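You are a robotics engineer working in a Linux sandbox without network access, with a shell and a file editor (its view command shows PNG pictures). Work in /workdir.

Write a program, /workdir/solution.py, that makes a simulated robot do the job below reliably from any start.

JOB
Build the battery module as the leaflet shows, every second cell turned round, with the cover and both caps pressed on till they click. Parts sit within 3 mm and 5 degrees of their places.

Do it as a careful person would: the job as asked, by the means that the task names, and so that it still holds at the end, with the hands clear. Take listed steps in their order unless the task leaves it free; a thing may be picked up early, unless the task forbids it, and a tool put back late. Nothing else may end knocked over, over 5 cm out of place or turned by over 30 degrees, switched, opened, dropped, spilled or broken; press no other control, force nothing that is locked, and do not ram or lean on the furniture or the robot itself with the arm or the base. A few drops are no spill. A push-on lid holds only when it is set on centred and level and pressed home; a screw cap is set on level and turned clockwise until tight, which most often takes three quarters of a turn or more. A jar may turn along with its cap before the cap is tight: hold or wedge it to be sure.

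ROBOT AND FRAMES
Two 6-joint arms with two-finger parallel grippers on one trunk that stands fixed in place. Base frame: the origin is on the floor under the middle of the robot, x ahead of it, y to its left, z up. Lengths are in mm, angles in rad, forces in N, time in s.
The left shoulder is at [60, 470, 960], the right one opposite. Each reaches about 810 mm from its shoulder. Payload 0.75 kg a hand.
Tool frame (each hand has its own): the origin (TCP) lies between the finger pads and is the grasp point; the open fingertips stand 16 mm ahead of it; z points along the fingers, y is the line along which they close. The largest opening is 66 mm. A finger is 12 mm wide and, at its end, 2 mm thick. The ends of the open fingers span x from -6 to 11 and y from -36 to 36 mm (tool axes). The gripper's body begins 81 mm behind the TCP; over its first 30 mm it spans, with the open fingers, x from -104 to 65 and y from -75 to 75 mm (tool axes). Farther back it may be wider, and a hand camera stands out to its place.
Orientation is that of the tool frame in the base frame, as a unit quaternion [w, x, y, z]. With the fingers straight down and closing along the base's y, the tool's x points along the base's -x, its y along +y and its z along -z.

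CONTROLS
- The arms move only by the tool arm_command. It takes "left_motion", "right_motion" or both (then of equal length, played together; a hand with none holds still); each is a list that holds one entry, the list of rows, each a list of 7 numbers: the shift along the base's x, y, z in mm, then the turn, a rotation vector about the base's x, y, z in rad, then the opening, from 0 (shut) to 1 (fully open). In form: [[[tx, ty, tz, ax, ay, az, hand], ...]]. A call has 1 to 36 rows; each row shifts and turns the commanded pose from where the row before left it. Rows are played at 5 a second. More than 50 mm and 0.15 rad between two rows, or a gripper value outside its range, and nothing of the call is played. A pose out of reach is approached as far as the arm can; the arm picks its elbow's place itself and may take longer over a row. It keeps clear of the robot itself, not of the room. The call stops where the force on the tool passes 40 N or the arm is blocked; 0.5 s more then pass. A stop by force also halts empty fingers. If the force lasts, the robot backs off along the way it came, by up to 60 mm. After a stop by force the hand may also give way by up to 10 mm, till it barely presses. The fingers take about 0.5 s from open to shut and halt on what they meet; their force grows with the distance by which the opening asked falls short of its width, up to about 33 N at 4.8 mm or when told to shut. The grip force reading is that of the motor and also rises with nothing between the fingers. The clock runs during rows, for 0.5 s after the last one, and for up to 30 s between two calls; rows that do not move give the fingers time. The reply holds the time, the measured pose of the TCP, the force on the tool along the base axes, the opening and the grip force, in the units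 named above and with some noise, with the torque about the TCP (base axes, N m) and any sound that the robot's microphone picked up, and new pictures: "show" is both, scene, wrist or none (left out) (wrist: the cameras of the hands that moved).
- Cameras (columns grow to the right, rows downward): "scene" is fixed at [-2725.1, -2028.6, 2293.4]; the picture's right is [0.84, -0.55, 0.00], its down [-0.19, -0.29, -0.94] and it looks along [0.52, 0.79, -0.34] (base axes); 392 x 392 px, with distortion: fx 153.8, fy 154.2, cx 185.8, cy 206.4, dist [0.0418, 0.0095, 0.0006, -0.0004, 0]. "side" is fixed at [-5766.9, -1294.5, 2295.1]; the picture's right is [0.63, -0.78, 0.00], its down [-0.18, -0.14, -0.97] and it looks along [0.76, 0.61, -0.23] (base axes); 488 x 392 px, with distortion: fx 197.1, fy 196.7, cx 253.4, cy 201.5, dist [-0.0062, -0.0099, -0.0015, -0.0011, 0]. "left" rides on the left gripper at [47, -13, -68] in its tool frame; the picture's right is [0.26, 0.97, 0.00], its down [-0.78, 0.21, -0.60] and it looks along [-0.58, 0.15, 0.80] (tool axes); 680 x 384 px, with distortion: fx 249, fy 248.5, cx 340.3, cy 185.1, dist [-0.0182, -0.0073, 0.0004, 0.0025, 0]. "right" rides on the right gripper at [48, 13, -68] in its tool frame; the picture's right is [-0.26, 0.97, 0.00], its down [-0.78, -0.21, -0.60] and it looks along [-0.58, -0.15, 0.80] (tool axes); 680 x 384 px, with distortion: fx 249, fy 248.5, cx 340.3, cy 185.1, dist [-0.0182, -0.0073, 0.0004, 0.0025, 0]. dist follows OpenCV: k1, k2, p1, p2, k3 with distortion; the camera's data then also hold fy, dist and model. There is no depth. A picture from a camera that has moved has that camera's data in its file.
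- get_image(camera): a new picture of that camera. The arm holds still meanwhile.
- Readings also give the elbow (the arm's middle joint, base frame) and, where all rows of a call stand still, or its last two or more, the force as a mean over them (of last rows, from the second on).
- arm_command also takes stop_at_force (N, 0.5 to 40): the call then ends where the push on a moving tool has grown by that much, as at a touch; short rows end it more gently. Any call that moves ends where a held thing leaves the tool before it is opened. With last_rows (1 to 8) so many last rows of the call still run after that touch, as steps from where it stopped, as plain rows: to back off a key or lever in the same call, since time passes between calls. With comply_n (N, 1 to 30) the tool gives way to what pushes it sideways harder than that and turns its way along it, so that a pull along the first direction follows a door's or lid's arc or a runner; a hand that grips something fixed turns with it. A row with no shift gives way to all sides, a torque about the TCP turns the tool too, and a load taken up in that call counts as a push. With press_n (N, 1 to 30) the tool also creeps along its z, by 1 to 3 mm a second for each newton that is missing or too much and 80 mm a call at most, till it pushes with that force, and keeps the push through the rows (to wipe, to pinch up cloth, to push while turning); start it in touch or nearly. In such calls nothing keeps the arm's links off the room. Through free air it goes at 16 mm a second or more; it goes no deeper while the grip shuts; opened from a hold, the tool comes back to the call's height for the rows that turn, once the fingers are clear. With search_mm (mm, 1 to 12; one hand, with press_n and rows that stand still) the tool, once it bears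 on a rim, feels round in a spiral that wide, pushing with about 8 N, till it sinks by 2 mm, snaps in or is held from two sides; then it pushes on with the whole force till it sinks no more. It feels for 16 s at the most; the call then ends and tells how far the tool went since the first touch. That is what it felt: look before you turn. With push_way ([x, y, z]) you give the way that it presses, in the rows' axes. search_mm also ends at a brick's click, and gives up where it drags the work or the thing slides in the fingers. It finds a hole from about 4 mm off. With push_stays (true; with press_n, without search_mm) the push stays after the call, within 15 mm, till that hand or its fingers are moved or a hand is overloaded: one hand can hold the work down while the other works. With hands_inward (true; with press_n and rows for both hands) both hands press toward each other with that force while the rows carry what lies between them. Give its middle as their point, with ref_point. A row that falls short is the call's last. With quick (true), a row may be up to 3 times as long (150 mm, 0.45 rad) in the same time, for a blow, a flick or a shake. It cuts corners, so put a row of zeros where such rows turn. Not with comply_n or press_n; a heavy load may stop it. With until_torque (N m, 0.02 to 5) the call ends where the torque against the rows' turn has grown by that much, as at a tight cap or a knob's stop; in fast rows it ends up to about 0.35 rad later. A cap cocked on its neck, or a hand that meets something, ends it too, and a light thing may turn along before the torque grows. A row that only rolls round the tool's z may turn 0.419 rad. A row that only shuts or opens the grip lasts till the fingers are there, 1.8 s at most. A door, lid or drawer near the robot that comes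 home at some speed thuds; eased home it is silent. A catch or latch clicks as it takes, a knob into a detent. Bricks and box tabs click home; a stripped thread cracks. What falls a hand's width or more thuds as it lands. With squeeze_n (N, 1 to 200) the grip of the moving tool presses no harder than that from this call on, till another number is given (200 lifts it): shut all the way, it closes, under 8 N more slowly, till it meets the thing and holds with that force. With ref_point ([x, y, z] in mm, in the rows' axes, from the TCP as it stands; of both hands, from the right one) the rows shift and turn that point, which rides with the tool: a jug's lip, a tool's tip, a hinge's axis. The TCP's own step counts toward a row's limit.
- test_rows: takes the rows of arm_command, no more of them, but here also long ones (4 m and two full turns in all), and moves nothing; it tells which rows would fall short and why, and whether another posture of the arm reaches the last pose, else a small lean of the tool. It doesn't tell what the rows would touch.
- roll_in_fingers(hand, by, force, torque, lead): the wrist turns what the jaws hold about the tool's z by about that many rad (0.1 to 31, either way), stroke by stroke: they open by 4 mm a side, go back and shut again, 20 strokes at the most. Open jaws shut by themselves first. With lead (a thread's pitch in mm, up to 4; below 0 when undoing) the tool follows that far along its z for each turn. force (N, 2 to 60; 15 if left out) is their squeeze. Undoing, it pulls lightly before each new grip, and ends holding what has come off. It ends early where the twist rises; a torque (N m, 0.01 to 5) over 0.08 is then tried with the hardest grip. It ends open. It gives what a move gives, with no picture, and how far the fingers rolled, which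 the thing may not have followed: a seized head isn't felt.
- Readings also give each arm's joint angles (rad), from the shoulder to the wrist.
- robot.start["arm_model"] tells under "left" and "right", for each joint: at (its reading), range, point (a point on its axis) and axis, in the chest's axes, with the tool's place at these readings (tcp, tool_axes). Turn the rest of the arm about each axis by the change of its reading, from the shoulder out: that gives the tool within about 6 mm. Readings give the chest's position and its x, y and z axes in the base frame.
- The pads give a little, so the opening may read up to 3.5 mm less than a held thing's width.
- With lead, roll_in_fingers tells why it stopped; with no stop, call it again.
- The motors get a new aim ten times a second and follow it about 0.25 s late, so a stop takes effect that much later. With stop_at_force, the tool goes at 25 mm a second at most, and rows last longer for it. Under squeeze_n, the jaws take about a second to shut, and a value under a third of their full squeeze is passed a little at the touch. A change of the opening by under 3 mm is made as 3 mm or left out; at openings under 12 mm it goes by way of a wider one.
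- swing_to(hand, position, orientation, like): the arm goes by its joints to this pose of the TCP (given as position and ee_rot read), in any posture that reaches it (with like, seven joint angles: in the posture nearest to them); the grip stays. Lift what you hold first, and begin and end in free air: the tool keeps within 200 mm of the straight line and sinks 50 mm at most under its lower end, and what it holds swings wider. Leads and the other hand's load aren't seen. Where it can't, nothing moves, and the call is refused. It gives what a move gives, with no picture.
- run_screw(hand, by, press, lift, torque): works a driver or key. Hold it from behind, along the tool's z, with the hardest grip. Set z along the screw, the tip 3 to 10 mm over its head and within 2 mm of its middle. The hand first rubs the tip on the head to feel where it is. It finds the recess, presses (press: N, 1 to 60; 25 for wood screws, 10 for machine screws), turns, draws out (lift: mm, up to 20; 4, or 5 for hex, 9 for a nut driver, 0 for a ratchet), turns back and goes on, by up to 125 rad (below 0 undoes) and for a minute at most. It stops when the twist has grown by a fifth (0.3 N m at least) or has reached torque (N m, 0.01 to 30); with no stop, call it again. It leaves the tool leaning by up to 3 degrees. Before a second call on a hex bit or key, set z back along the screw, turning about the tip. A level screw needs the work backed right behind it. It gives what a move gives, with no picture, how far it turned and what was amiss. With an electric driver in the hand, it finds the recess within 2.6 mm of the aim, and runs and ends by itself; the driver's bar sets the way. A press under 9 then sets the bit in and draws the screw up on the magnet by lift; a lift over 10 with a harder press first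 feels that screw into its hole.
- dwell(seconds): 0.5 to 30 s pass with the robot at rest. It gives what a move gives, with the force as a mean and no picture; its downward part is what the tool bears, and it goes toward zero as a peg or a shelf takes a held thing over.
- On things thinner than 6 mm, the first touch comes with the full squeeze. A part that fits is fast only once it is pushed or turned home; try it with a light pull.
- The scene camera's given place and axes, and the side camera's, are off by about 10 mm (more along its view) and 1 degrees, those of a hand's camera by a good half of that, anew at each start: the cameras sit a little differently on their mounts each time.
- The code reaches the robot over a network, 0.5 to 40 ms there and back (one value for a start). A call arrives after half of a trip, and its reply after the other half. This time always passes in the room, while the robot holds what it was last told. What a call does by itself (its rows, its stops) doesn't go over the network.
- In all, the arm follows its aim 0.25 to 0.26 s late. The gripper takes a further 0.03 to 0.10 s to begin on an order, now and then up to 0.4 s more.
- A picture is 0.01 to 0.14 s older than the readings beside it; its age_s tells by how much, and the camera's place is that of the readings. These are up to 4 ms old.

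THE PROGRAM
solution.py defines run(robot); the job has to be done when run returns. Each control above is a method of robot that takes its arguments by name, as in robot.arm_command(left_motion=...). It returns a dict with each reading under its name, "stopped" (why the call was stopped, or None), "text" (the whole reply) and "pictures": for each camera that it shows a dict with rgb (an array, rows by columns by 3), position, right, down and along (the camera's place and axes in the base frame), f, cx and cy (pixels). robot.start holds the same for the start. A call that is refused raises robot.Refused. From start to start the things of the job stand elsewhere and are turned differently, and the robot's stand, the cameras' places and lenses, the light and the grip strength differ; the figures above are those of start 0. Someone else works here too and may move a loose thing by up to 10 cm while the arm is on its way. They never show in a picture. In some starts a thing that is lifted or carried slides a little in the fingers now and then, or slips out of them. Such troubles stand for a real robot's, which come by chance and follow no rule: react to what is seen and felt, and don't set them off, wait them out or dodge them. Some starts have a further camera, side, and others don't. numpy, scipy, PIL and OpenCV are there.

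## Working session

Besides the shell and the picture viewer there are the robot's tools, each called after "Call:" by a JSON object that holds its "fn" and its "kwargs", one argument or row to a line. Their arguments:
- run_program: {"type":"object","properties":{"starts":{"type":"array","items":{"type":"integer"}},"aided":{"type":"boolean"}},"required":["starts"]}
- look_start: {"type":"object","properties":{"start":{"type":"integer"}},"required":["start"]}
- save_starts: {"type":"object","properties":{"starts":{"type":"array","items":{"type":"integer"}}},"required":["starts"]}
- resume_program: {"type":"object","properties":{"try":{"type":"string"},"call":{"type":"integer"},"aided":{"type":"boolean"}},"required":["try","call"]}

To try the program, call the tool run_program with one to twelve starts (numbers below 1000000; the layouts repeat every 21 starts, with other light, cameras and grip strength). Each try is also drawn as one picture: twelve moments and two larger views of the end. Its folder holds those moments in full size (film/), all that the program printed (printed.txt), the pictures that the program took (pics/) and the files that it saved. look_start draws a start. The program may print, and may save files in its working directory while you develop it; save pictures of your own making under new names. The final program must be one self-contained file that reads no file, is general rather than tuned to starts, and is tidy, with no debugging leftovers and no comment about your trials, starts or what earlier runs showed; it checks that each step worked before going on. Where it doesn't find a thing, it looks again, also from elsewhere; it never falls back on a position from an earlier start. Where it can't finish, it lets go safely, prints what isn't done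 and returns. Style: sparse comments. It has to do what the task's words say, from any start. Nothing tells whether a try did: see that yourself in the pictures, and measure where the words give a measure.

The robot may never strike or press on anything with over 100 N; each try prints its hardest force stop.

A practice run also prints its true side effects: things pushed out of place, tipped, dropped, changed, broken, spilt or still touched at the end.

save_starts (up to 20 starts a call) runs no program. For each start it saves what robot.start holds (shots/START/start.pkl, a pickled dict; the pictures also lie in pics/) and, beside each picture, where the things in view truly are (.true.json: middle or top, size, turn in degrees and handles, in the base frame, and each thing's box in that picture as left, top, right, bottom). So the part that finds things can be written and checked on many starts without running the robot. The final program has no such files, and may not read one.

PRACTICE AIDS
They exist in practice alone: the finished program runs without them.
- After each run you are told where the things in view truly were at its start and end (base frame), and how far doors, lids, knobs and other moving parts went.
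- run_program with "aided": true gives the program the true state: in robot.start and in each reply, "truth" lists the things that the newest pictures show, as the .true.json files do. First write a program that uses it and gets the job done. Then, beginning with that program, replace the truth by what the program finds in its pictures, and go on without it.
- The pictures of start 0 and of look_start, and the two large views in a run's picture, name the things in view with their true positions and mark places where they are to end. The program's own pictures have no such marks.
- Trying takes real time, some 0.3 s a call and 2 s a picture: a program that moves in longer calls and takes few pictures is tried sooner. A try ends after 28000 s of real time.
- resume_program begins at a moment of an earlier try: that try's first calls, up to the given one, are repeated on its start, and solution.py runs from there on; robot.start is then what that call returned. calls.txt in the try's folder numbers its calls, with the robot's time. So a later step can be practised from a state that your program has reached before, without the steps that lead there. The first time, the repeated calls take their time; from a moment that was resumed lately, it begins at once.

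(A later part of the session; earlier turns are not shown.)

View /workdir/runs/052_start3002/film.png

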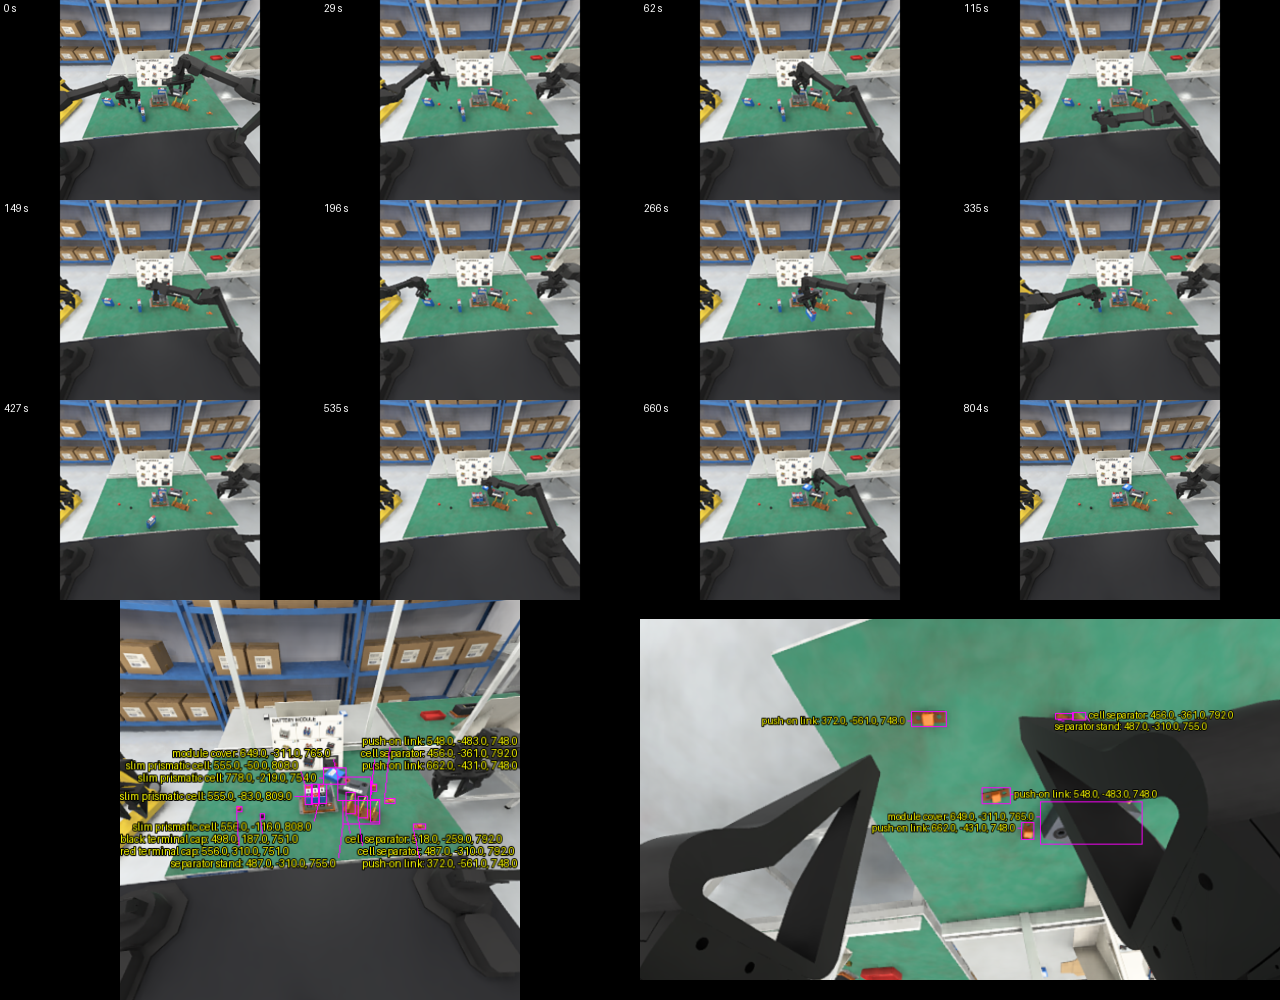

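```bash
cd /workdir; ls; ls -d tries/* 2>/dev/null | tail -12; wc -l src/*
```

```text
__pycache__
dev
main.py
pics
runs
shots
solution.py
src
start0
   163 src/a_geometry.py
   150 src/b_shapes.py
   325 src/c_vision.py
   124 src/d_search.py
   237 src/e_arm.py
   309 src/f_world.py
   432 src/g_plan.py
    61 src/h_steps.py
   640 src/i_job.py
  2441 total
```

```bash
cd /workdir; ls runs | tail -10; ls runs/052_start3002 runs/052_start3002/film; ls runs/052_start3002/pics | tr '\n' ' ' | head -c 2500; echo; cat runs/052_start3002/printed.txt; sed -n 1,5p runs/052_start3002/calls.txt | cut -c1-200
```

```text
051_start6017
051_start6018
052_start3000
052_start3001
052_start3002
052_start3003
052_start3004
052_start3005
052_start3006
052_start3007
runs/052_start3002:
calls.txt
film
film.png
pics
printed.txt
solution.py

runs/052_start3002/film:
00_0s.png
01_29s.png
02_62s.png
03_115s.png
04_149s.png
05_196s.png
06_266s.png
07_335s.png
08_427s.png
09_535s.png
10_660s.png
11_804s.png
000_left.json 000_left.png 000_right.json 000_right.png 000_scene.json 000_scene.png 000_side.json 000_side.png 003_left.json 003_left.png 005_left.json 005_left.png 006_left.json 006_left.png 010_left.json 010_left.png 013_left.json 013_left.png 014_left.json 014_left.png 016_left.json 016_left.png 019_right.json 019_right.png 020_right.json 020_right.png 022_right.json 022_right.png 025_right.json 025_right.png 028_right.json 028_right.png 029_right.json 029_right.png 031_right.json 031_right.png 038_right.json 038_right.png 050_right.json 050_right.png 051_right.json 051_right.png 064_right.json 064_right.png 070_left.json 070_left.png 078_left.json 078_left.png 081_left.json 081_left.png 090_right.json 090_right.png 099_right.json 099_right.png 103_right.json 103_right.png 126_right.json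 126_right.png 134_left.json 134_left.png 146_left.json 146_left.png 149_left.json 149_left.png 154_left.json 154_left.png 159_left.json 159_left.png 162_left.json 162_left.png 171_right.json 171_right.png 176_right.json 176_right.png 180_right.json 180_right.png 195_right.json 195_right.png 199_right.json 199_right.png 210_right.json 210_right.png 212_right.json 212_right.png 214_right.json 214_right.png 216_right.json 216_right.png 219_right.json 219_right.png 225_right.json 225_right.png 227_right.json 227_right.png 229_right.json 229_right.png 235_right.json 235_right.png 237_right.json 237_right.png 242_right.json 242_right.png 244_right.json 244_right.png 246_right.json 246_right.png 252_right.json 252_right.png 254_right.json 254_right.png 256_right.json 256_right.png 262_right.json 262_right.png 264_right.json 264_right.png 266_right.json 266_right.png 272_right.json 272_right.png 
Stopped: the cell 4 does not get into its place
Not done: cell 4, separator 1, separator 2, separator 3, link 1-2, link 3-4, link 2-3, cover, black cap, red cap
1 2.0 s swing_to
2 3.9 s swing_to
3 5.8 s arm_command
4 9.2 s arm_command
5 12.2 s arm_command
```

```bash
cd /workdir; cat src/i_job.py
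```

```text
# ---------------------------------------------------------------- the job

# Where the left hand surveys the table from: x, y, z, heading and tilt in degrees. The right hand mirrors it.
SURVEY = [(270, 560, 1040, 0, -15), (290, 330, 1040, -5, -20), (290, 110, 1030, -15, -10), (440, 90, 1000, -40, 0),
          (470, 250, 1010, 20, -10), (500, 480, 1020, -10, -10), (420, 330, 1020, -100, -20)]
PARKED = (310, 500, 1030, 0, 0)
SEATED = np.diag([0.8, 0.5, 0.8, 0.015, 0.03, 0.015]) ** 2
SLIPPED = np.diag([3, 0.5, 3, 0.02, 0.1, 0.02]) ** 2
ADRIFT = np.diag([5, 5, 5, 0.15, 0.15, 0.15]) ** 2
ASKEW = np.diag([2, 2, 2, 0.1, 0.1, 0.1]) ** 2
SLIPS = [(0, 0), (0, 5), (0, 8), (0, 11)] + [(s * angle, 2) for angle in (0.25, 0.5, 0.75, 1.0) for s in (1, -1)]
IN_SEAT = (1, 1, 1.2, 0.02, 0.02, 0.02)
PECKS, ATTEMPTS = 8, 20
FORCES = (7, 12, 16, 20, 23, 26, 28, 30, 32, 34)


class Held:
    """A part between the fingers, with its pose in the tool frame."""

    def __init__(self, kind, pose, width, firm):
        self.kind, self.shape, self.pose, self.width, self.firm = kind, SHAPES[kind], pose, width, bool(firm)
        self.weight, self.setbacks = WEIGHT.get(kind, 0.0), 0


def posture(arm, x, y, z, heading, tilt):
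    s = np.sign(SHOULDER[arm.side][1])
    return arm.joints(frame((x, s * y, z), tool_down(np.radians(s * heading), np.radians(tilt))))


class Job:
    def __init__(self, robot):
        self.arms = [Arm(robot, side) for side in SHOULDER]
        self.world, self.steps = World(self.arms), leaflet_steps()
        self.misses, self.eyes, self.planner, self.active = [], [], None, self.arms[0]

    # ------------------------------------------------------------ moving and looking

    def travel(self, arm, q, look=False, without=()):
        for other in self.arms:
            if other is not arm and norm(other.tool()[:3, 3] - other.pose(posture(other, *PARKED))[:3, 3]) > 60:
                self.park(other)
        self.active = arm
        self.move(arm, q, look, without)

    def move(self, arm, q, look=False, without=()):
        legs = route(self.world, arm, arm.q, q, arm.held, arm.width, without)
        if legs is None:
            raise Trouble("no clear way")
        self.glide(arm, legs, 28 if arm.held else 42, learn=0.3, look=look)

    def glide(self, arm, legs, speed, **options):
        if not arm.glide(legs, speed, **options):
            raise Trouble(arm.reply["stopped"] or "out of reach")
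        if arm.held and not arm.holds():
            raise Trouble(f"the {arm.held.kind} slipped out")

    def park(self, arm):
        self.move(arm, posture(arm, *PARKED))

    def shift(self, arm, T, speed=12, **options):
        self.glide(arm, [straight(arm, arm.tool(), T, arm.weight())], speed, **options)

    def see(self, arm):
        view = arm.view()
        self.world.observe(arm, view)
        view.bare, self.eyes = self.world.map(arm, view), self.eyes[-3:] + [view.pose[:3, 3]]
        snap(view, self.world.scene(arm, view), "see")  # DBG
        return view

    def survey(self):
        views = []
        for arm in self.arms:
            arm.swing(posture(arm, *PARKED))
        for arm in self.arms:
            for spot in SURVEY:
                if arm.glide([np.linspace(arm.q, posture(arm, *spot), 20)], learn=0.3, look=True):
                    views.append((arm, arm.view()))
            arm.glide([np.linspace(arm.q, posture(arm, *PARKED), 20)], learn=0.3)
        self.world.take_stock(views)

    def look_at(self, point, distances, earlier=(), without=()):
        """Takes a picture of the point, from a side other than the earlier places of the camera."""
        options = [(cost + sum(4 * max(1 - norm(eye - e) / 130, 0) for e in earlier) + 0.7 * (arm is not self.active), arm, q)
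                   for arm in self.arms for cost, q, eye in viewpoints(self.world, arm, point, distances, without)]
        for _, arm, q in sorted(options, key=lambda o: o[0])[:8]:
            if route(self.world, arm, arm.q, q, None, arm.width) is not None:
                self.travel(arm, q)
                arm.grip(OPEN, 3, look=True)
                return self.see(arm)

    def hunt(self, kind, looks=14):
        """Looks for a lacking part: round its last place, where the mat has been hidden, and then all over."""
        world, eyes, count = self.world, [], len(self.world.all(kind))
        odds = 1 + 60.0 * cv2.erode(np.uint8(world.mat < 1), np.ones((3, 3)))
        if kind in world.lost:
            odds += 200 * np.exp(-(norm(world.grid - world.lost[kind]) / 110) ** 2)
        spots = frame(np.dstack([world.grid, np.full(odds.shape, TABLE + 5)]).reshape(-1, 3))
        odds *= world.table & (clearance(spots, np.zeros((1, 4)), solids(world), False).reshape(odds.shape) > 12)
        odds /= 1 + (np.min([norm(world.grid - p[:2]) for p in SHOULDER.values()], 0) / 720) ** 24
        for look in range(looks):
            if look == 3:
                world.fallen.add(kind)
            spot = world.grid.reshape(-1, 2)[cv2.blur(odds, (31, 31)).argmax()]
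            view = self.look_at(np.r_[spot, TABLE + 10], (230, 320, 420), eyes)
            dbg("hunt", kind, spot, view is not None)  # DBG
            odds *= 1 - 0.6 * np.exp(-(norm(world.grid - spot) / 120) ** 2)
            if view:
                eyes.append(view.pose[:3, 3])
                odds[view.bare] *= 0.1
            if len(world.all(kind)) > count:
                return True
        return False

    def lose(self, kind, pose):
        """Notes where a part has got away, and looks for it there."""
        self.world.fallen.add(kind)
        self.world.lost[kind] = apply(pose, SHAPES[kind].middle)[:2]
        for stand in self.world.all("stand") * (kind == "separator"):
            self.world.remove(stand)
            self.world.add(Thing("stand", stand.pose, SHOVED))
        if kind in self.world.lacking():
            with suppress(Trouble):
                self.hunt(kind, 4)

    # ------------------------------------------------------------ picking

    def shunned(self, arm, thing):
        G = grasps(thing.kind)
        costs = np.zeros(len(G.cost))
        for a, T in self.misses:
            costs += 2.5 * (a is arm) * (np.abs((thing.pose @ G.pose - T) * (100, 100, 100, 1)).max((1, 2)) < 25)
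        return costs

    def hover(self, arm, T):
        """A posture drawn back from this tool pose, so that the camera shows what the fingers were at."""
        for back, up in ((45, 12), (35, 22), (60, 30), (20, 25), (0, 30)):
            q = arm.joints(within_reach(arm, shifted(T @ frame((0, 0, -back)), up * UP)))
            gap = room(arm, q[None], hand_balls(OPEN), solids(self.world))[0]
            if gap > 4 and route(self.world, arm, arm.q, q, None, arm.width):
                return q

    def fetch(self, step):
        things = [thing for thing in self.world.all(step.kind) if thing.loose]
        things = [thing for thing in things if norm((thing.pose - step.place(self.world))[:2, 3]) < 60] or things
        self.planner, G = Planner(self.world, step), grasps(step.kind)
        lying = [thing for thing in things if thing.kind in WEIGHT and not thing.upright()]
        picks = self.planner.picks([thing for thing in things if thing not in lying or thing.pose[2, 2] > 0.5], self.shunned)
        plans = itertools.chain([plan for plan in picks if plan.thing not in lying or G.firm[plan.grasp]][:24],
                                *(itertools.islice(raisings(self.world, thing, self.shunned), 12) for thing in lying))
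        for plan in plans:
            arm, pose, tipping = plan.arm, G.pose[plan.grasp], plan.goal.ndim == 3
            T = plan.thing.pose @ planar(0, 0, 0, plan.tweak.skew) @ pose
            held, q = Held(step.kind, inv(pose), G.width[plan.grasp], G.firm[plan.grasp]), arm.joints(T)
            if tipping:
                held.weight /= 2
            elif (plan.thing.on_mat() and arm.overload(q, held.weight) > 0.3
                  and not retreat(self.world, arm, q, held, [plan.thing], RESERVE)):
                continue
            hover = self.hover(arm, T)
            if hover is None:
                continue
            dbg("pick", step.name, arm.side, plan.thing.pose[:3, 3], "cost %.1f" % plan.cost, plan.tweak[1:3], plan.final, "tilt %.0f" % np.degrees(np.arccos(min(-T[2, 2], 1))), held.width, "over %.1f q2 %.2f" % (arm.overload(q, held.weight), q[2]), "" if plan.thing.upright() else "LYING")  # DBG
            expected = plan.thing.pose
            if self.grasp(plan, held, hover):
                if tipping:
                    self.tip(arm, plan.thing.pose @ inv(expected) @ plan.goal)
                else:
                    self.lift(arm, plan.tweak.skew)
                self.misses.pop()
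            return
        for thing in things:
            self.confirm(thing)
        if not any(thing in self.world.things and self.coax(thing) for thing in things):
            raise Trouble(f"no way to pick the {step.kind}")

    def coax(self, thing):
        """Slides a part that can't be gripped where it lies to a better spot, if there is a way."""
        for arm, T, d in itertools.islice(drags(self.world, thing), 8):
            above, low = arm.joints(shifted(T, 20 * UP)), shifted(T, -6 * UP)
            if route(self.world, arm, arm.q, above, None, 0) is not None:
                dbg("coax", arm.side, T[:3, 3], d, np.degrees(np.arccos(-T[2, 2])))  # DBG
                arm.grip(0, 3)
                self.travel(arm, above)
                self.world.remove(thing)
                with suppress(Trouble):
                    self.shift(arm, low, 5)
                    self.glide(arm, [straight(arm, low, shifted(low, d))], 10)
                dbg("coaxed", (arm.tool() - T)[:3, 3], arm.force)  # DBG
                self.shift(arm, shifted(arm.tool(), 40 * UP))
                self.lose(thing.kind, shifted(thing.pose, d))
                return True

    def grasp(self, plan, held, hover):
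        """Closes the fingers on a part, unless a close look shows it to be elsewhere."""
        arm, thing = plan.arm, plan.thing
        before, opening = thing.pose, min(held.width + 2 * plan.tweak.spare, OPEN)
        self.travel(arm, hover)
        arm.anchor()
        arm.grip(OPEN, 3, look=True)
        view = self.see(arm)
        pose = thing.pose @ planar(0, 0, 0, plan.tweak.skew)
        T = pose @ inv(held.pose)
        if thing not in self.world.things or norm((thing.pose - before)[:3, 3]) > 12:
            dbg("moved")  # DBG
            return False
        self.misses.append((arm, T))
        if thing not in view.measured:
            self.refind(arm, view, thing)
            raise Trouble(f"the {thing.kind} does not show as expected")
        if room(arm, arm.joints(T[None]), hand_balls(opening), solids(self.world, [thing]))[0] < 0:
            raise Trouble(f"something is in the way of the {thing.kind}")
        pad = frame(apply(T, PAD), turn(2, np.arctan2(T[1, 1], T[0, 1])))
        arm.grip(opening, 2)
        over = arm.joints(shifted(T, 18 * UP))
        leg = straight(arm, arm.tool(), arm.pose(over))
        if room(arm, leg, hand_balls(arm.width), solids(self.world)).min() > 3:
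            self.glide(arm, [leg], 14, learn=0.3)
        else:
            self.move(arm, over)
        arm.settle(shifted(pad, 18 * UP), inv(T) @ pad, (2.5, 2.5, 3, 0.03, 0.03, 0.03), 3)
        self.shift(arm, T, 8)
        arm.settle(pad, inv(T) @ pad, (1.5, 1.5, 1.2, 0.03, 0.03, 0.03), 5)
        if norm(arm.error(pad, inv(T) @ pad)[:3]) > 8:
            raise Trouble(f"the hand does not get to the {thing.kind}")
        if thing.kind == "separator" and held.width > 15 and not thing.upright():
            arm.dip(4)
        dbg("at pick", arm.error(pad, inv(T) @ pad))  # DBG
        arm.grip(0, 6)
        dbg("width", arm.width, arm.error(pad, inv(T) @ pad))  # DBG
        if not max(held.width - 4.5, 0.6) < arm.width < held.width + 9:
            arm.grip(max(opening, arm.width + 8))
            self.shift(arm, shifted(arm.tool(), 35 * UP))
            self.world.remove(thing)
            self.lose(thing.kind, thing.pose)
            raise Trouble(f"missed the {thing.kind}")
        held.pose = inv(arm.tool()) @ pose
        held.pose[1, 3] -= apply(held.pose @ inv(pose), pad[:3, 3])[1]
        held.pose = inv(unspun(held.kind, inv(held.pose[None]))[0])
        self.world.remove(thing)
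        arm.held, held.width = held, max(held.width, arm.width)
        return True

    def refind(self, arm, view, thing):
        """Allows for a part having been nudged; if it still does not fit, here or from elsewhere, it is searched for."""
        self.world.remove(thing)
        thing = self.world.add(Thing(thing.kind, thing.pose, NUDGED))
        if self.world.measure(arm, view, thing):
            self.misses.pop()
            return self.world.adjust(2)
        self.confirm(thing)

    def confirm(self, thing):
        view = thing in self.world.things and self.look_at(thing.middle(), (170, 250), self.eyes, [thing])
        if view and thing not in view.measured:
            self.world.remove(thing)
            self.lose(thing.kind, thing.pose)

    def lift(self, arm, skew):
        held = arm.held
        if arm.overload(arm.q, held.weight) > 0.3 or not held.firm:
            self.draw_in(arm)
        if held.firm:
            self.shift(arm, shifted(arm.tool(), 40 * UP), 10, look=True)
            self.check_grip(arm, 1, [held.pose @ planar(0, 0, 0, -share * skew) for share in (1, 0.5) if skew])

    def tip(self, arm, poses):
        """Leads a fallen part through these poses, with its edge on the table, and lets go."""
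        try:
            self.glide(arm, [arm.joints(poses @ inv(arm.held.pose))], 10)
            dbg("tipped", arm.error(poses[-1], arm.held.pose))  # DBG
            self.world.add(Thing(arm.held.kind, at_rest(arm.held.shape, poses[-1]), ROUGHLY))
        finally:
            self.world.lost[arm.held.kind] = (arm.tool() @ arm.held.pose)[:2, 3]
            self.release(arm, 8)
        self.shift(arm, shifted(arm.tool(), 35 * UP))

    def draw_in(self, arm):
        legs = retreat(self.world, arm, arm.q, arm.held)
        if legs is None:
            raise Trouble(f"no room to draw the {arm.held.kind} in")
        dbg("draw in", [len(l) for l in legs], "aside %.2f" % (legs[1][-1] - legs[1][0])[0], arm.q[1:3], legs[3][-1, 1:3])  # DBG
        if legs[1][0, 0] != legs[1][-1, 0] or len(legs[2]) > 3:
            self.glide(arm, legs[:3], 14)
        self.glide(arm, legs[3:], 10, dragging=True)
        dbg("drawn", log(inv(arm.pose(legs[3][-1]) @ arm.held.pose) @ arm.tool() @ arm.held.pose), arm.force)  # DBG

    def check_grip(self, arm, firm=0.25, guesses=()):
        """Measures how the part sits in the fingers. Only a clearly better fit counts as a slip."""
        view, held = arm.view(), arm.held
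        view.pose = arm.pose(view.q) @ arm.mount
        others, A = self.world.scene(arm, view)[:-1], adjoint(inv(frame(-PAD) @ held.pose))
< truncated lines 292-340 >
...([], look=True)
                return self.insert(arm, step, plan)
            above = postures(arm, shifted(plan.goal, height * UP)[None] @ inv(held.pose))[0]
            if route(self.world, arm, arm.q, above, held, arm.width) is not None:
                dbg("place", step.name, plan.goal[:3, 3], "cost %.1f" % plan.cost, plan.lift, plan.final, "over %.1f q2 %.2f" % (arm.overload(above, held.weight), above[2]))  # DBG
                self.travel(arm, above, look=True)
                checkpoint(self, "above")  # DBG
                return self.insert(arm, step, plan) if plan.final else self.set_down(arm, plan.goal)
            if arm.overload(arm.q, held.weight) > RESERVE:
                break
        if arm.overload(arm.q, held.weight) and retreat(self.world, arm, arm.q, held):
            return self.draw_in(arm)
        if held.setbacks < 2:
            raise Trouble(f"no way to place the {held.kind}")
        self.put_away(arm)

    def headroom(self, arm):
        """How far the hand can go straight down before it or its load meets something."""
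        depths = np.arange(0, 300, 2.0)
        gaps = clearance(shifted(arm.tool(), -depths[:, None] * UP), hand_balls(arm.width, arm.held), solids(self.world))
        return depths[np.r_[gaps[1:] < min(gaps[0] - 0.5, 0), True].argmax()]

    def put_away(self, arm):
        """Sets the held part down on the table: right below if that is free, else at the nearest place in reach."""
        held, T = arm.held, arm.tool() @ arm.held.pose
        if underside(held.shape, T) - self.headroom(arm) < 5 and self.world.on_table(T[None, :2, 3])[0]:
            return self.stand(arm, ROUGHLY)
        places = np.vstack([staging_places(self.world, held.kind, rest, solids(self.world))
                            for rest in {UPRIGHT, *LAYS.get(held.kind, [])}])
        above = arm.joints(shifted(places, 15 * UP) @ inv(held.pose))
        costs = strain(above) + 0.01 * norm((places - T)[:, :2, 3]) + 9 * norm((places - T)[:, 2, :3])
        for k in np.argsort(costs)[:20]:
            if route(self.world, arm, arm.q, above[k], held, arm.width) is not None:
                self.travel(arm, above[k], look=True)
                return self.set_down(arm, places[k])
        raise Trouble(f"nowhere to put the {held.kind}")

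    def set_down(self, arm, place):
        held, over = arm.held, shifted(place, 7 * UP)
        try:
            self.check_grip(arm)
        except Trouble:
            self.world.fallen.add(held.kind)
        self.shift(arm, over @ inv(held.pose), 8, learn=0.3)
        level = frame(apply(over, held.shape.middle))
        arm.settle(level, held.pose @ inv(over) @ level, (6, 6, 3, 0.02, 0.02, 0.08), 4)
        self.stand(arm, NEARBY)

    def stand(self, arm, spread):
        """Lowers the part that is held just over the table onto it, and lets go."""
        held = arm.held
        self.shift(arm, shifted(arm.tool(), -(underside(held.shape, arm.tool() @ held.pose) + 2) * UP), 4)
        thing = Thing(held.kind, at_rest(held.shape, arm.tool() @ held.pose), spread)
        dbg("set down", log(arm.tool() @ held.pose))  # DBG
        self.release(arm, 8)
        if not self.world.add(thing).upright() or held.kind == "separator" or held.setbacks:
            self.world.fallen.add(held.kind)
            thing.spotted = np.inf
        self.shift(arm, shifted(arm.tool(), 35 * UP))

    def release(self, arm, spare):
        arm.grip(arm.held.width + 2 * spare, 4)
        arm.held = None

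    def loosen(self):
        """Allows for the module having given a little."""
        self.world.renew(self.world.all("case")[0])
        for step in self.steps:
            step.thing = step.thing and self.world.renew(step.thing)

    def expect(self, step, pose):
        self.world.remove(step.thing)
        step.thing = None
        self.loosen()
        step.thing = self.world.add(Thing(step.kind, pose, IN_SEAT, loose=False))

    def pass_gate(self, arm, goal, gate):
        """Pecks at the likeliest spot that is left till the part sinks in, and tells where that was."""
        held, spots = arm.held, np.stack(np.mgrid[-4:4.1:0.5, -4:4.1:0.5], -1).reshape(-1, 2)
        height, play, size = gate.height, np.array([gate.x, gate.y]), held.shape.high - held.shape.low
        chance = 1 / (1 + norm(spots) ** 2 / 4) ** 2
        fits = np.exp(-(((spots[:, None] - spots) / play) ** 2).sum(2) / 1.5)
        middle = shifted(goal, height * UP) @ frame((0, gate.shift, 0), turn(0, gate.lean))
        for peck in range(PECKS):
            lean = 0.015 + 0.006 * peck * (arm.overload(arm.q, held.weight) > 0)
            tolerance = np.r_[0.55 * play, 1.5, lean, lean, 0.8 * play.min() / size[:2].max() if held.shape.turns else 0.3]
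            spot = frame(np.r_[spots[(fits @ chance).argmax()], 0])
            arc = arm.jacobian(arm.q, middle[:3, 3])[:3, 1]
            self.shift(arm, shifted(middle @ spot, 4 * arc / arc[2]) @ inv(held.pose), 8)
            arm.settle(shifted(middle @ spot, 3 * arc / arc[2]), held.pose, tolerance, 6)
            before = arm.error(middle, held.pose)
            arm.dip(before[2] + 7)
            after = arm.error(middle, held.pose)
            if gate.snug and after[2] > -gate.drop:
                dbg("snug", after)  # DBG
                arm.dip(14)
                after = arm.error(middle, held.pose)
            dbg("gate", height, spot[:2, 3], True, before, after)  # DBG
            if after[2] < -gate.drop + 0.6 * peck * gate.snug or gate.snug and peck == 4:
                return goal @ spot
            chance *= 1 - 0.85 * fits[norm(spots - before[:2] + before[2] * arc[:2] @ middle[:2, :2] / arc[2]).argmin()]
            self.shift(arm, shifted(arm.tool(), (4 - after[2]) * UP), 4, look=not gate.snug)
            if not gate.snug:
                self.check_grip(arm)
        raise Trouble(f"the {held.kind} does not go in")

    def insert(self, arm, step, plan):
        held, own = arm.held, inv(step.seat(self.world)) @ plan.goal
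        self.check_grip(arm)
        self.see(arm)
        goal = step.seat(self.world) @ own
        for gate in step.gates:
            if plan.lift < gate.height < arm.error(goal, held.pose)[2] + gate.drop:
                goal = self.pass_gate(arm, goal, gate)
        if step.kind in CLICKING:
            goal = shifted(goal, max(arm.error(goal, held.pose)[2], 0) * UP)
        elif arm.error(goal, held.pose)[2] > plan.lift + 1:
            self.shift(arm, shifted(goal, plan.lift * UP) @ inv(held.pose), 6)
        dbg("end", arm.error(goal, held.pose), arm.force)  # DBG
        self.release(arm, 3)
        self.expect(step, goal @ frame(R=inv(own)[:3, :3] @ turn(2, np.arctan2(own[1, 0], own[0, 0]))))
        T = arm.tool()
        self.shift(arm, shifted(T, 25 * UP))
        hover = self.hover(arm, T)
        if hover is not None:
            self.move(arm, hover)
            arm.grip(OPEN, 3, look=True)
            self.see(arm)
        dbg("placed", step.thing.seen, step.offset(self.world), true(step))  # DBG

    # ------------------------------------------------------------ pressing and checking

    def clicked(self):
        return any(arm.snaps for arm in self.arms)

    def press(self, step):
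        """Presses straight down on a part's top, harder and harder, and tells whether it is heard or felt to be home."""
        if step.kind in CLICKING and self.clicked():
            return True
        seat = step.seat(self.world)
        goal = frame(np.r_[(seat if step.kind in SMALL else step.thing.pose)[:2, 3], seat[2, 3] + TOPS[step.kind]])
        proud = max(step.offset(self.world)[2], 0)
        for arm, T, tip in pokes(self.world, goal[:3, 3], [step.thing], self.active)[:8]:
            above = arm.joints(shifted(T, (proud + 20) * UP))
            if route(self.world, arm, arm.q, above, None, arm.width) is not None:
                break
        else:
            raise Trouble(f"no way to press the {step.kind}")
        self.travel(arm, above)
        arm.grip(0, 3)
        held = inv(T) @ goal
        self.shift(arm, shifted(T, (proud + 7) * UP), 8)
        arm.settle(shifted(goal, (proud + 6) * UP), held, (1.2, 1.2, 2.5, 0.04, 0.04, 0.1), 6)
        for _ in range(3):
            height = arm.error(goal, held)[2]
            arm.dip(min(height + 4, 14))
            if height < 10:
                break
        q, touch = arm.q, arm.error(goal, held)
        dbg("touch", arm.side, np.degrees(np.arccos(-T[2, 2])), touch)  # DBG
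        for force in FORCES:
            pressed = arm.lean(q, tip, force)
            now = arm.error(goal, held)
            dbg("lean", force, now[:3], arm.force)  # DBG
            down = self.clicked() if step.kind in CLICKING else now[2] < 1.5 or force >= HARDEST[step.kind]
            if down or not pressed or norm((now - touch)[:2]) > 6:
                break
        arm.lean(q, tip, 0)
        home = self.clicked() if step.kind in CLICKING else abs(now[2]) < 2.3
        self.expect(step, shifted(seat, (not home) * max(now[2], 0) * UP))
        self.shift(arm, shifted(arm.tool(), 25 * UP))
        return home

    def inspect(self, step):
        """Looks at a part in the module, from several sides if need be, and tells whether it is in its place."""
        eyes = []
        while True:
            distance, angle, _ = step.offset(self.world)
            if step.thing.seen and not step.thing.stray and step.thing.favour >= 0 and distance < 2.7 and angle < 0.07:
                return True
            if len(eyes) == 3:
                return False
            view = self.look_at(apply(step.thing.pose, TOPS[step.kind] * UP), (120, 160), eyes, [step.thing])
            eyes.append(view.pose[:3, 3] if view else np.zeros(3))
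            dbg("inspect", step.thing.seen, step.offset(self.world), true(step))  # DBG

    def locate(self, step):
        """Searches round its seat for a part that is not as expected, and tells whether it was found."""
        thing, seat = step.thing, step.seat(self.world)
        view = self.look_at(apply(seat, TOPS[step.kind] * UP), (160, 200), self.eyes, [thing])
        if view is None:
            return False
        others, middle = self.world.scene(self.active, view, thing), frame(thing.shape.middle)
        starts = [shifted(seat, height * UP) @ middle @ frame(R=turn(axis, tilt)) @ inv(middle)
                  for height in (0, step.gates[-1].height) for axis, tilt in ((0, 0), (0, 0.3), (0, -0.3), (1, 0.3), (1, -0.3))]
        fits = [view.fit(thing.shape, inv(view.pose) @ start, ADRIFT, others, (24, 12, 6, 3, 3)) for start in starts]
        best = max(filter(None, fits), key=lambda fit: fit.match, default=None)
        dbg("locate", best and (best.match, log(inv(seat) @ view.pose @ best.pose)))  # DBG
        if best is None or best.match < 0.72:
            return False
        self.expect(step, view.pose @ best.pose)
        return self.world.measure(self.active, view, step.thing)

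    def finish(self, step):
        """Sees a part home. One that will not go home is left to be picked up again."""
        found = False
        for attempt in range(4):
            felt = (attempt > 0 or step.kind in CLICKING + ("link",)) and self.press(step)
            shown = self.inspect(step)
            if step.kind == "cell" and step.thing.favour < -8:
                found = True
                break
            step.done = felt or shown and step.kind not in CLICKING
            if step.done:
                return
            found = self.locate(step)
            distance, angle, proud = step.offset(self.world)
            if found and (distance ** 2 - proud ** 2 > 3.5 ** 2 or angle > 0.15) or not found and attempt:
                break
        pose = step.thing.pose @ (HALF_TURN if step.thing.favour < -8 else frame())
        dbg("UNDO", found)  # DBG
        self.world.remove(step.thing)
        step.thing = None
        if found:
            self.world.add(Thing(step.kind, pose, IN_SEAT))
        self.lose(step.kind, pose)

    def recover(self, step):
        """Notes a setback, and where a part has left the fingers."""
        for arm in self.arms:
            held = arm.held
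            if held and arm.holds():
                held.setbacks += 1
                arm.anchor()
            elif held:
                T, arm.held = arm.tool() @ held.pose, None
                dbg("DROPPED", held.kind, T[:3, 3])  # DBG
                if norm((T - step.place(self.world))[:2, 3]) < 15:
                    self.expect(step, step.seat(self.world))
                else:
                    self.lose(held.kind, T)
            if not arm.held and room(arm, arm.q[None], hand_balls(arm.width), solids(self.world))[0] < 4:
                with suppress(Trouble):
                    self.shift(arm, shifted(arm.tool(), 35 * UP))

    def find(self, step):
        """Makes sure that the case and a part for this step are found."""
        for kind in ("case", step.kind):
            if not any(thing.loose or kind == "case" for thing in self.world.all(kind)) and not self.hunt(kind):
                raise Stuck(f"no {kind} found")

    def achieve(self, step):
        for arm in self.arms:
            arm.snaps = 0
        for _ in range(ATTEMPTS):
            checkpoint(self, step.name)  # DBG
            carrier = next((arm for arm in self.arms if arm.held), None)
            try:
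                if carrier:
                    self.unload(carrier, step)
                elif step.thing:
                    self.finish(step)
                else:
                    self.find(step)
                    self.fetch(step)
            except Trouble as trouble:
                dbg("TROUBLE", str(trouble)[:100])  # DBG
                self.recover(step)
            if step.done:
                return
        raise Stuck(f"the {step.name} does not get into its place")

    def leave(self):
        """Lets go of what is still held, as low down as can be, and takes the hands away."""
        for arm in sorted(self.arms, key=lambda arm: arm is not self.active):
            if arm.held:
                with suppress(Trouble):
                    self.put_away(arm)
            if arm.held:
                with suppress(Trouble):
                    self.shift(arm, shifted(arm.tool(), -self.headroom(arm) * UP), 4)
                self.release(arm, 8)
            for _ in range(3):
                with suppress(Trouble):
                    self.park(arm)
                    break
                with suppress(Trouble):
                    self.shift(arm, shifted(arm.tool(), 50 * UP))


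def run(robot):
    job = Job(robot)
    try:
        job.survey()
        for step in job.steps:
            job.achieve(step)
    except (Stuck, Trouble, np.linalg.LinAlgError) as reason:
        print("Stopped:", reason)
    job.leave()
    undone = [step.name for step in job.steps if not step.done]
    print("Not done: " + ", ".join(undone) if undone else "The battery module is built.")
```

```bash
cd /workdir; sed -n 286,342p src/i_job.py; sed -n 160,215p runs/052_start3002/calls.txt | awk '{printf "%s:%s:%s ", $1,$2,$4}'; echo; cat dev/mont.py
```

```text
    def check_grip(self, arm, firm=0.25, guesses=()):
        """Measures how the part sits in the fingers. Only a clearly better fit counts as a slip."""
        view, held = arm.view(), arm.held
        view.pose = arm.pose(view.q) @ arm.mount
        others, A = self.world.scene(arm, view)[:-1], adjoint(inv(frame(-PAD) @ held.pose))
        expected = inv(arm.mount) @ held.pose  # DBG
        poses = [frame(PAD - slide * arm.tool()[2, :3], turn(1, angle)) @ frame(-PAD) @ held.pose for angle, slide in SLIPS]

        def fit(pose, spread, reaches=(24, 12, 6, 3, 3)):
            return view.fit(held.shape, inv(arm.mount) @ pose, A @ spread @ A.T, others, reaches)

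        edge_on = held.kind == "separator" and held.width < 15
        if edge_on:  # its colour then tells more than its edges
            k = np.argmin([view.misfit(inv(arm.mount) @ pose, others) * (1 + 2 * abs(angle))
                           + 100 * (slide > 0) + 100 * (angle != 0) for pose, (angle, slide) in zip(poses, SLIPS)])
            held.pose, firm = poses[k], 1 if k else firm
            guesses = [(poses[k], SLIPPED, 0.92)] if SLIPS[k][0] else [(pose, SEATED, 0.92) for pose in poses[:4]]
        else:
            guesses = [(pose, ASKEW, 0.92) for pose in guesses]
            guesses += [(pose, SLIPPED, 0.92 if abs(angle) < 0.6 else 0.65) for pose, (angle, _) in zip(poses, SLIPS)]
        best = fit(held.pose, SEATED * firm ** 2, (10, 5, 3) if firm > 0.5 else (3,))
        small = held.kind in SMALL
        bar = (1.2 * best.match + 0.05 if small else best.match + 0.07) if best else 0
        fewest = max(30, 1.3 * best.hits if best and small else 0)
        if small and firm < 0.5 and best and best.match < 0.85:  # a busy background would lead it astray
            best = best._replace(pose=inv(arm.mount) @ held.pose)
        for pose, spread, limit in guesses:
            other = bar < limit and fit(pose, spread)
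            if other and other.match > bar and other.hits > fewest:
                dbg("slip?", best and best.match, other.match)  # DBG
                best, bar = other, other.match + 0.02
        dbg("grip", best and (best.match, best.hits, log(inv(expected) @ best.pose)), arm.width)  # DBG
        snap(view, [(held.shape, best.pose if best else expected)] + others, "grip")  # DBG
        if best and best.match > 0.4:
            held.pose = arm.mount @ best.pose
        elif not edge_on:
            raise Trouble(f"the {held.kind} does not show in the fingers")

    # ------------------------------------------------------------ placing

    def unload(self, arm, step):
        held = arm.held
        if not held.firm:
            return self.stand(arm, ROUGHLY)
        if held.setbacks >= (5 if held.kind == "separator" else 3):
            return self.put_away(arm)
        if held.setbacks and underside(held.shape, arm.tool() @ held.pose) < 3:
            self.lift(arm, 0)
        skip = held.setbacks // 2
        for plan in itertools.chain(itertools.islice(self.planner.places(arm), skip, 12),
                                    itertools.islice(self.planner.places(arm), skip)):
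            height, error = step.gates[0].height + 20 if plan.final else 15, arm.error(plan.goal, held.pose)
            if plan.final and norm(error[:2]) < 10 and error[2] < height - 10 and norm(error[3:]) < 0.2:
                arm.play([], look=True)
                return self.insert(arm, step, plan)
            above = postures(arm, shifted(plan.goal, height * UP)[None] @ inv(held.pose))[0]
160:486.8:arm_command 161:488.1:arm_command 162:501.6:arm_command 163:502.8:arm_command 164:503.5:swing_to 165:504.6:arm_command 166:506.3:arm_command 167:508.8:arm_command 168:511.0:arm_command 169:512.9:arm_command 170:520.1:arm_command 171:521.0:swing_to 172:528.7:arm_command 173:535.3:arm_command 174:536.8:arm_command 175:546.9:arm_command 176:548.0:arm_command 177:552.9:arm_command 178:554.0:arm_command 179:562.5:arm_command 180:563.7:arm_command 181:567.7:arm_command 182:568.9:arm_command 183:578.1:arm_command 184:585.9:arm_command 185:593.6:arm_command 186:594.9:arm_command 187:596.1:arm_command 188:601.2:arm_command 189:602.4:arm_command 190:607.5:arm_command 191:608.7:arm_command 192:618.0:arm_command 193:625.7:arm_command 194:633.5:arm_command 195:634.8:arm_command 196:636.0:arm_command 197:641.2:arm_command 198:642.3:arm_command 199:651.8:arm_command 200:659.5:arm_command 201:666.1:arm_command 202:667.2:arm_command 203:670.3:arm_command 204:671.5:arm_command 205:676.6:arm_command 206:677.7:arm_command 207:687.0:arm_command 208:694.7:arm_command 209:702.5:arm_command 210:703.8:arm_command 211:705.0:arm_command 212:708.1:arm_command 213:709.2:arm_command 214:712.4:arm_command 215:713.6:arm_command 
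import sys
from PIL import Image, ImageDraw
import numpy as np
# usage: mont.py out cols scale rot files...
out,cols,scale,rot=sys.argv[1],int(sys.argv[2]),float(sys.argv[3]),int(sys.argv[4])
ims=[]
for f in sys.argv[5:]:
    im=Image.open(f).convert('RGB').rotate(rot,expand=True)
    im=im.resize((int(im.width*scale),int(im.height*scale)),Image.LANCZOS)
    ImageDraw.Draw(im).text((3,3),f.split('/')[-1],fill=(255,0,255))
    ims.append(im)
w=max(i.width for i in ims);h=max(i.height for i in ims)
rows=(len(ims)+cols-1)//cols
M=Image.new('RGB',(w*cols,h*rows))
for k,i in enumerate(ims): M.paste(i,((k%cols)*w,(k//cols)*h))
M.save(out)
```

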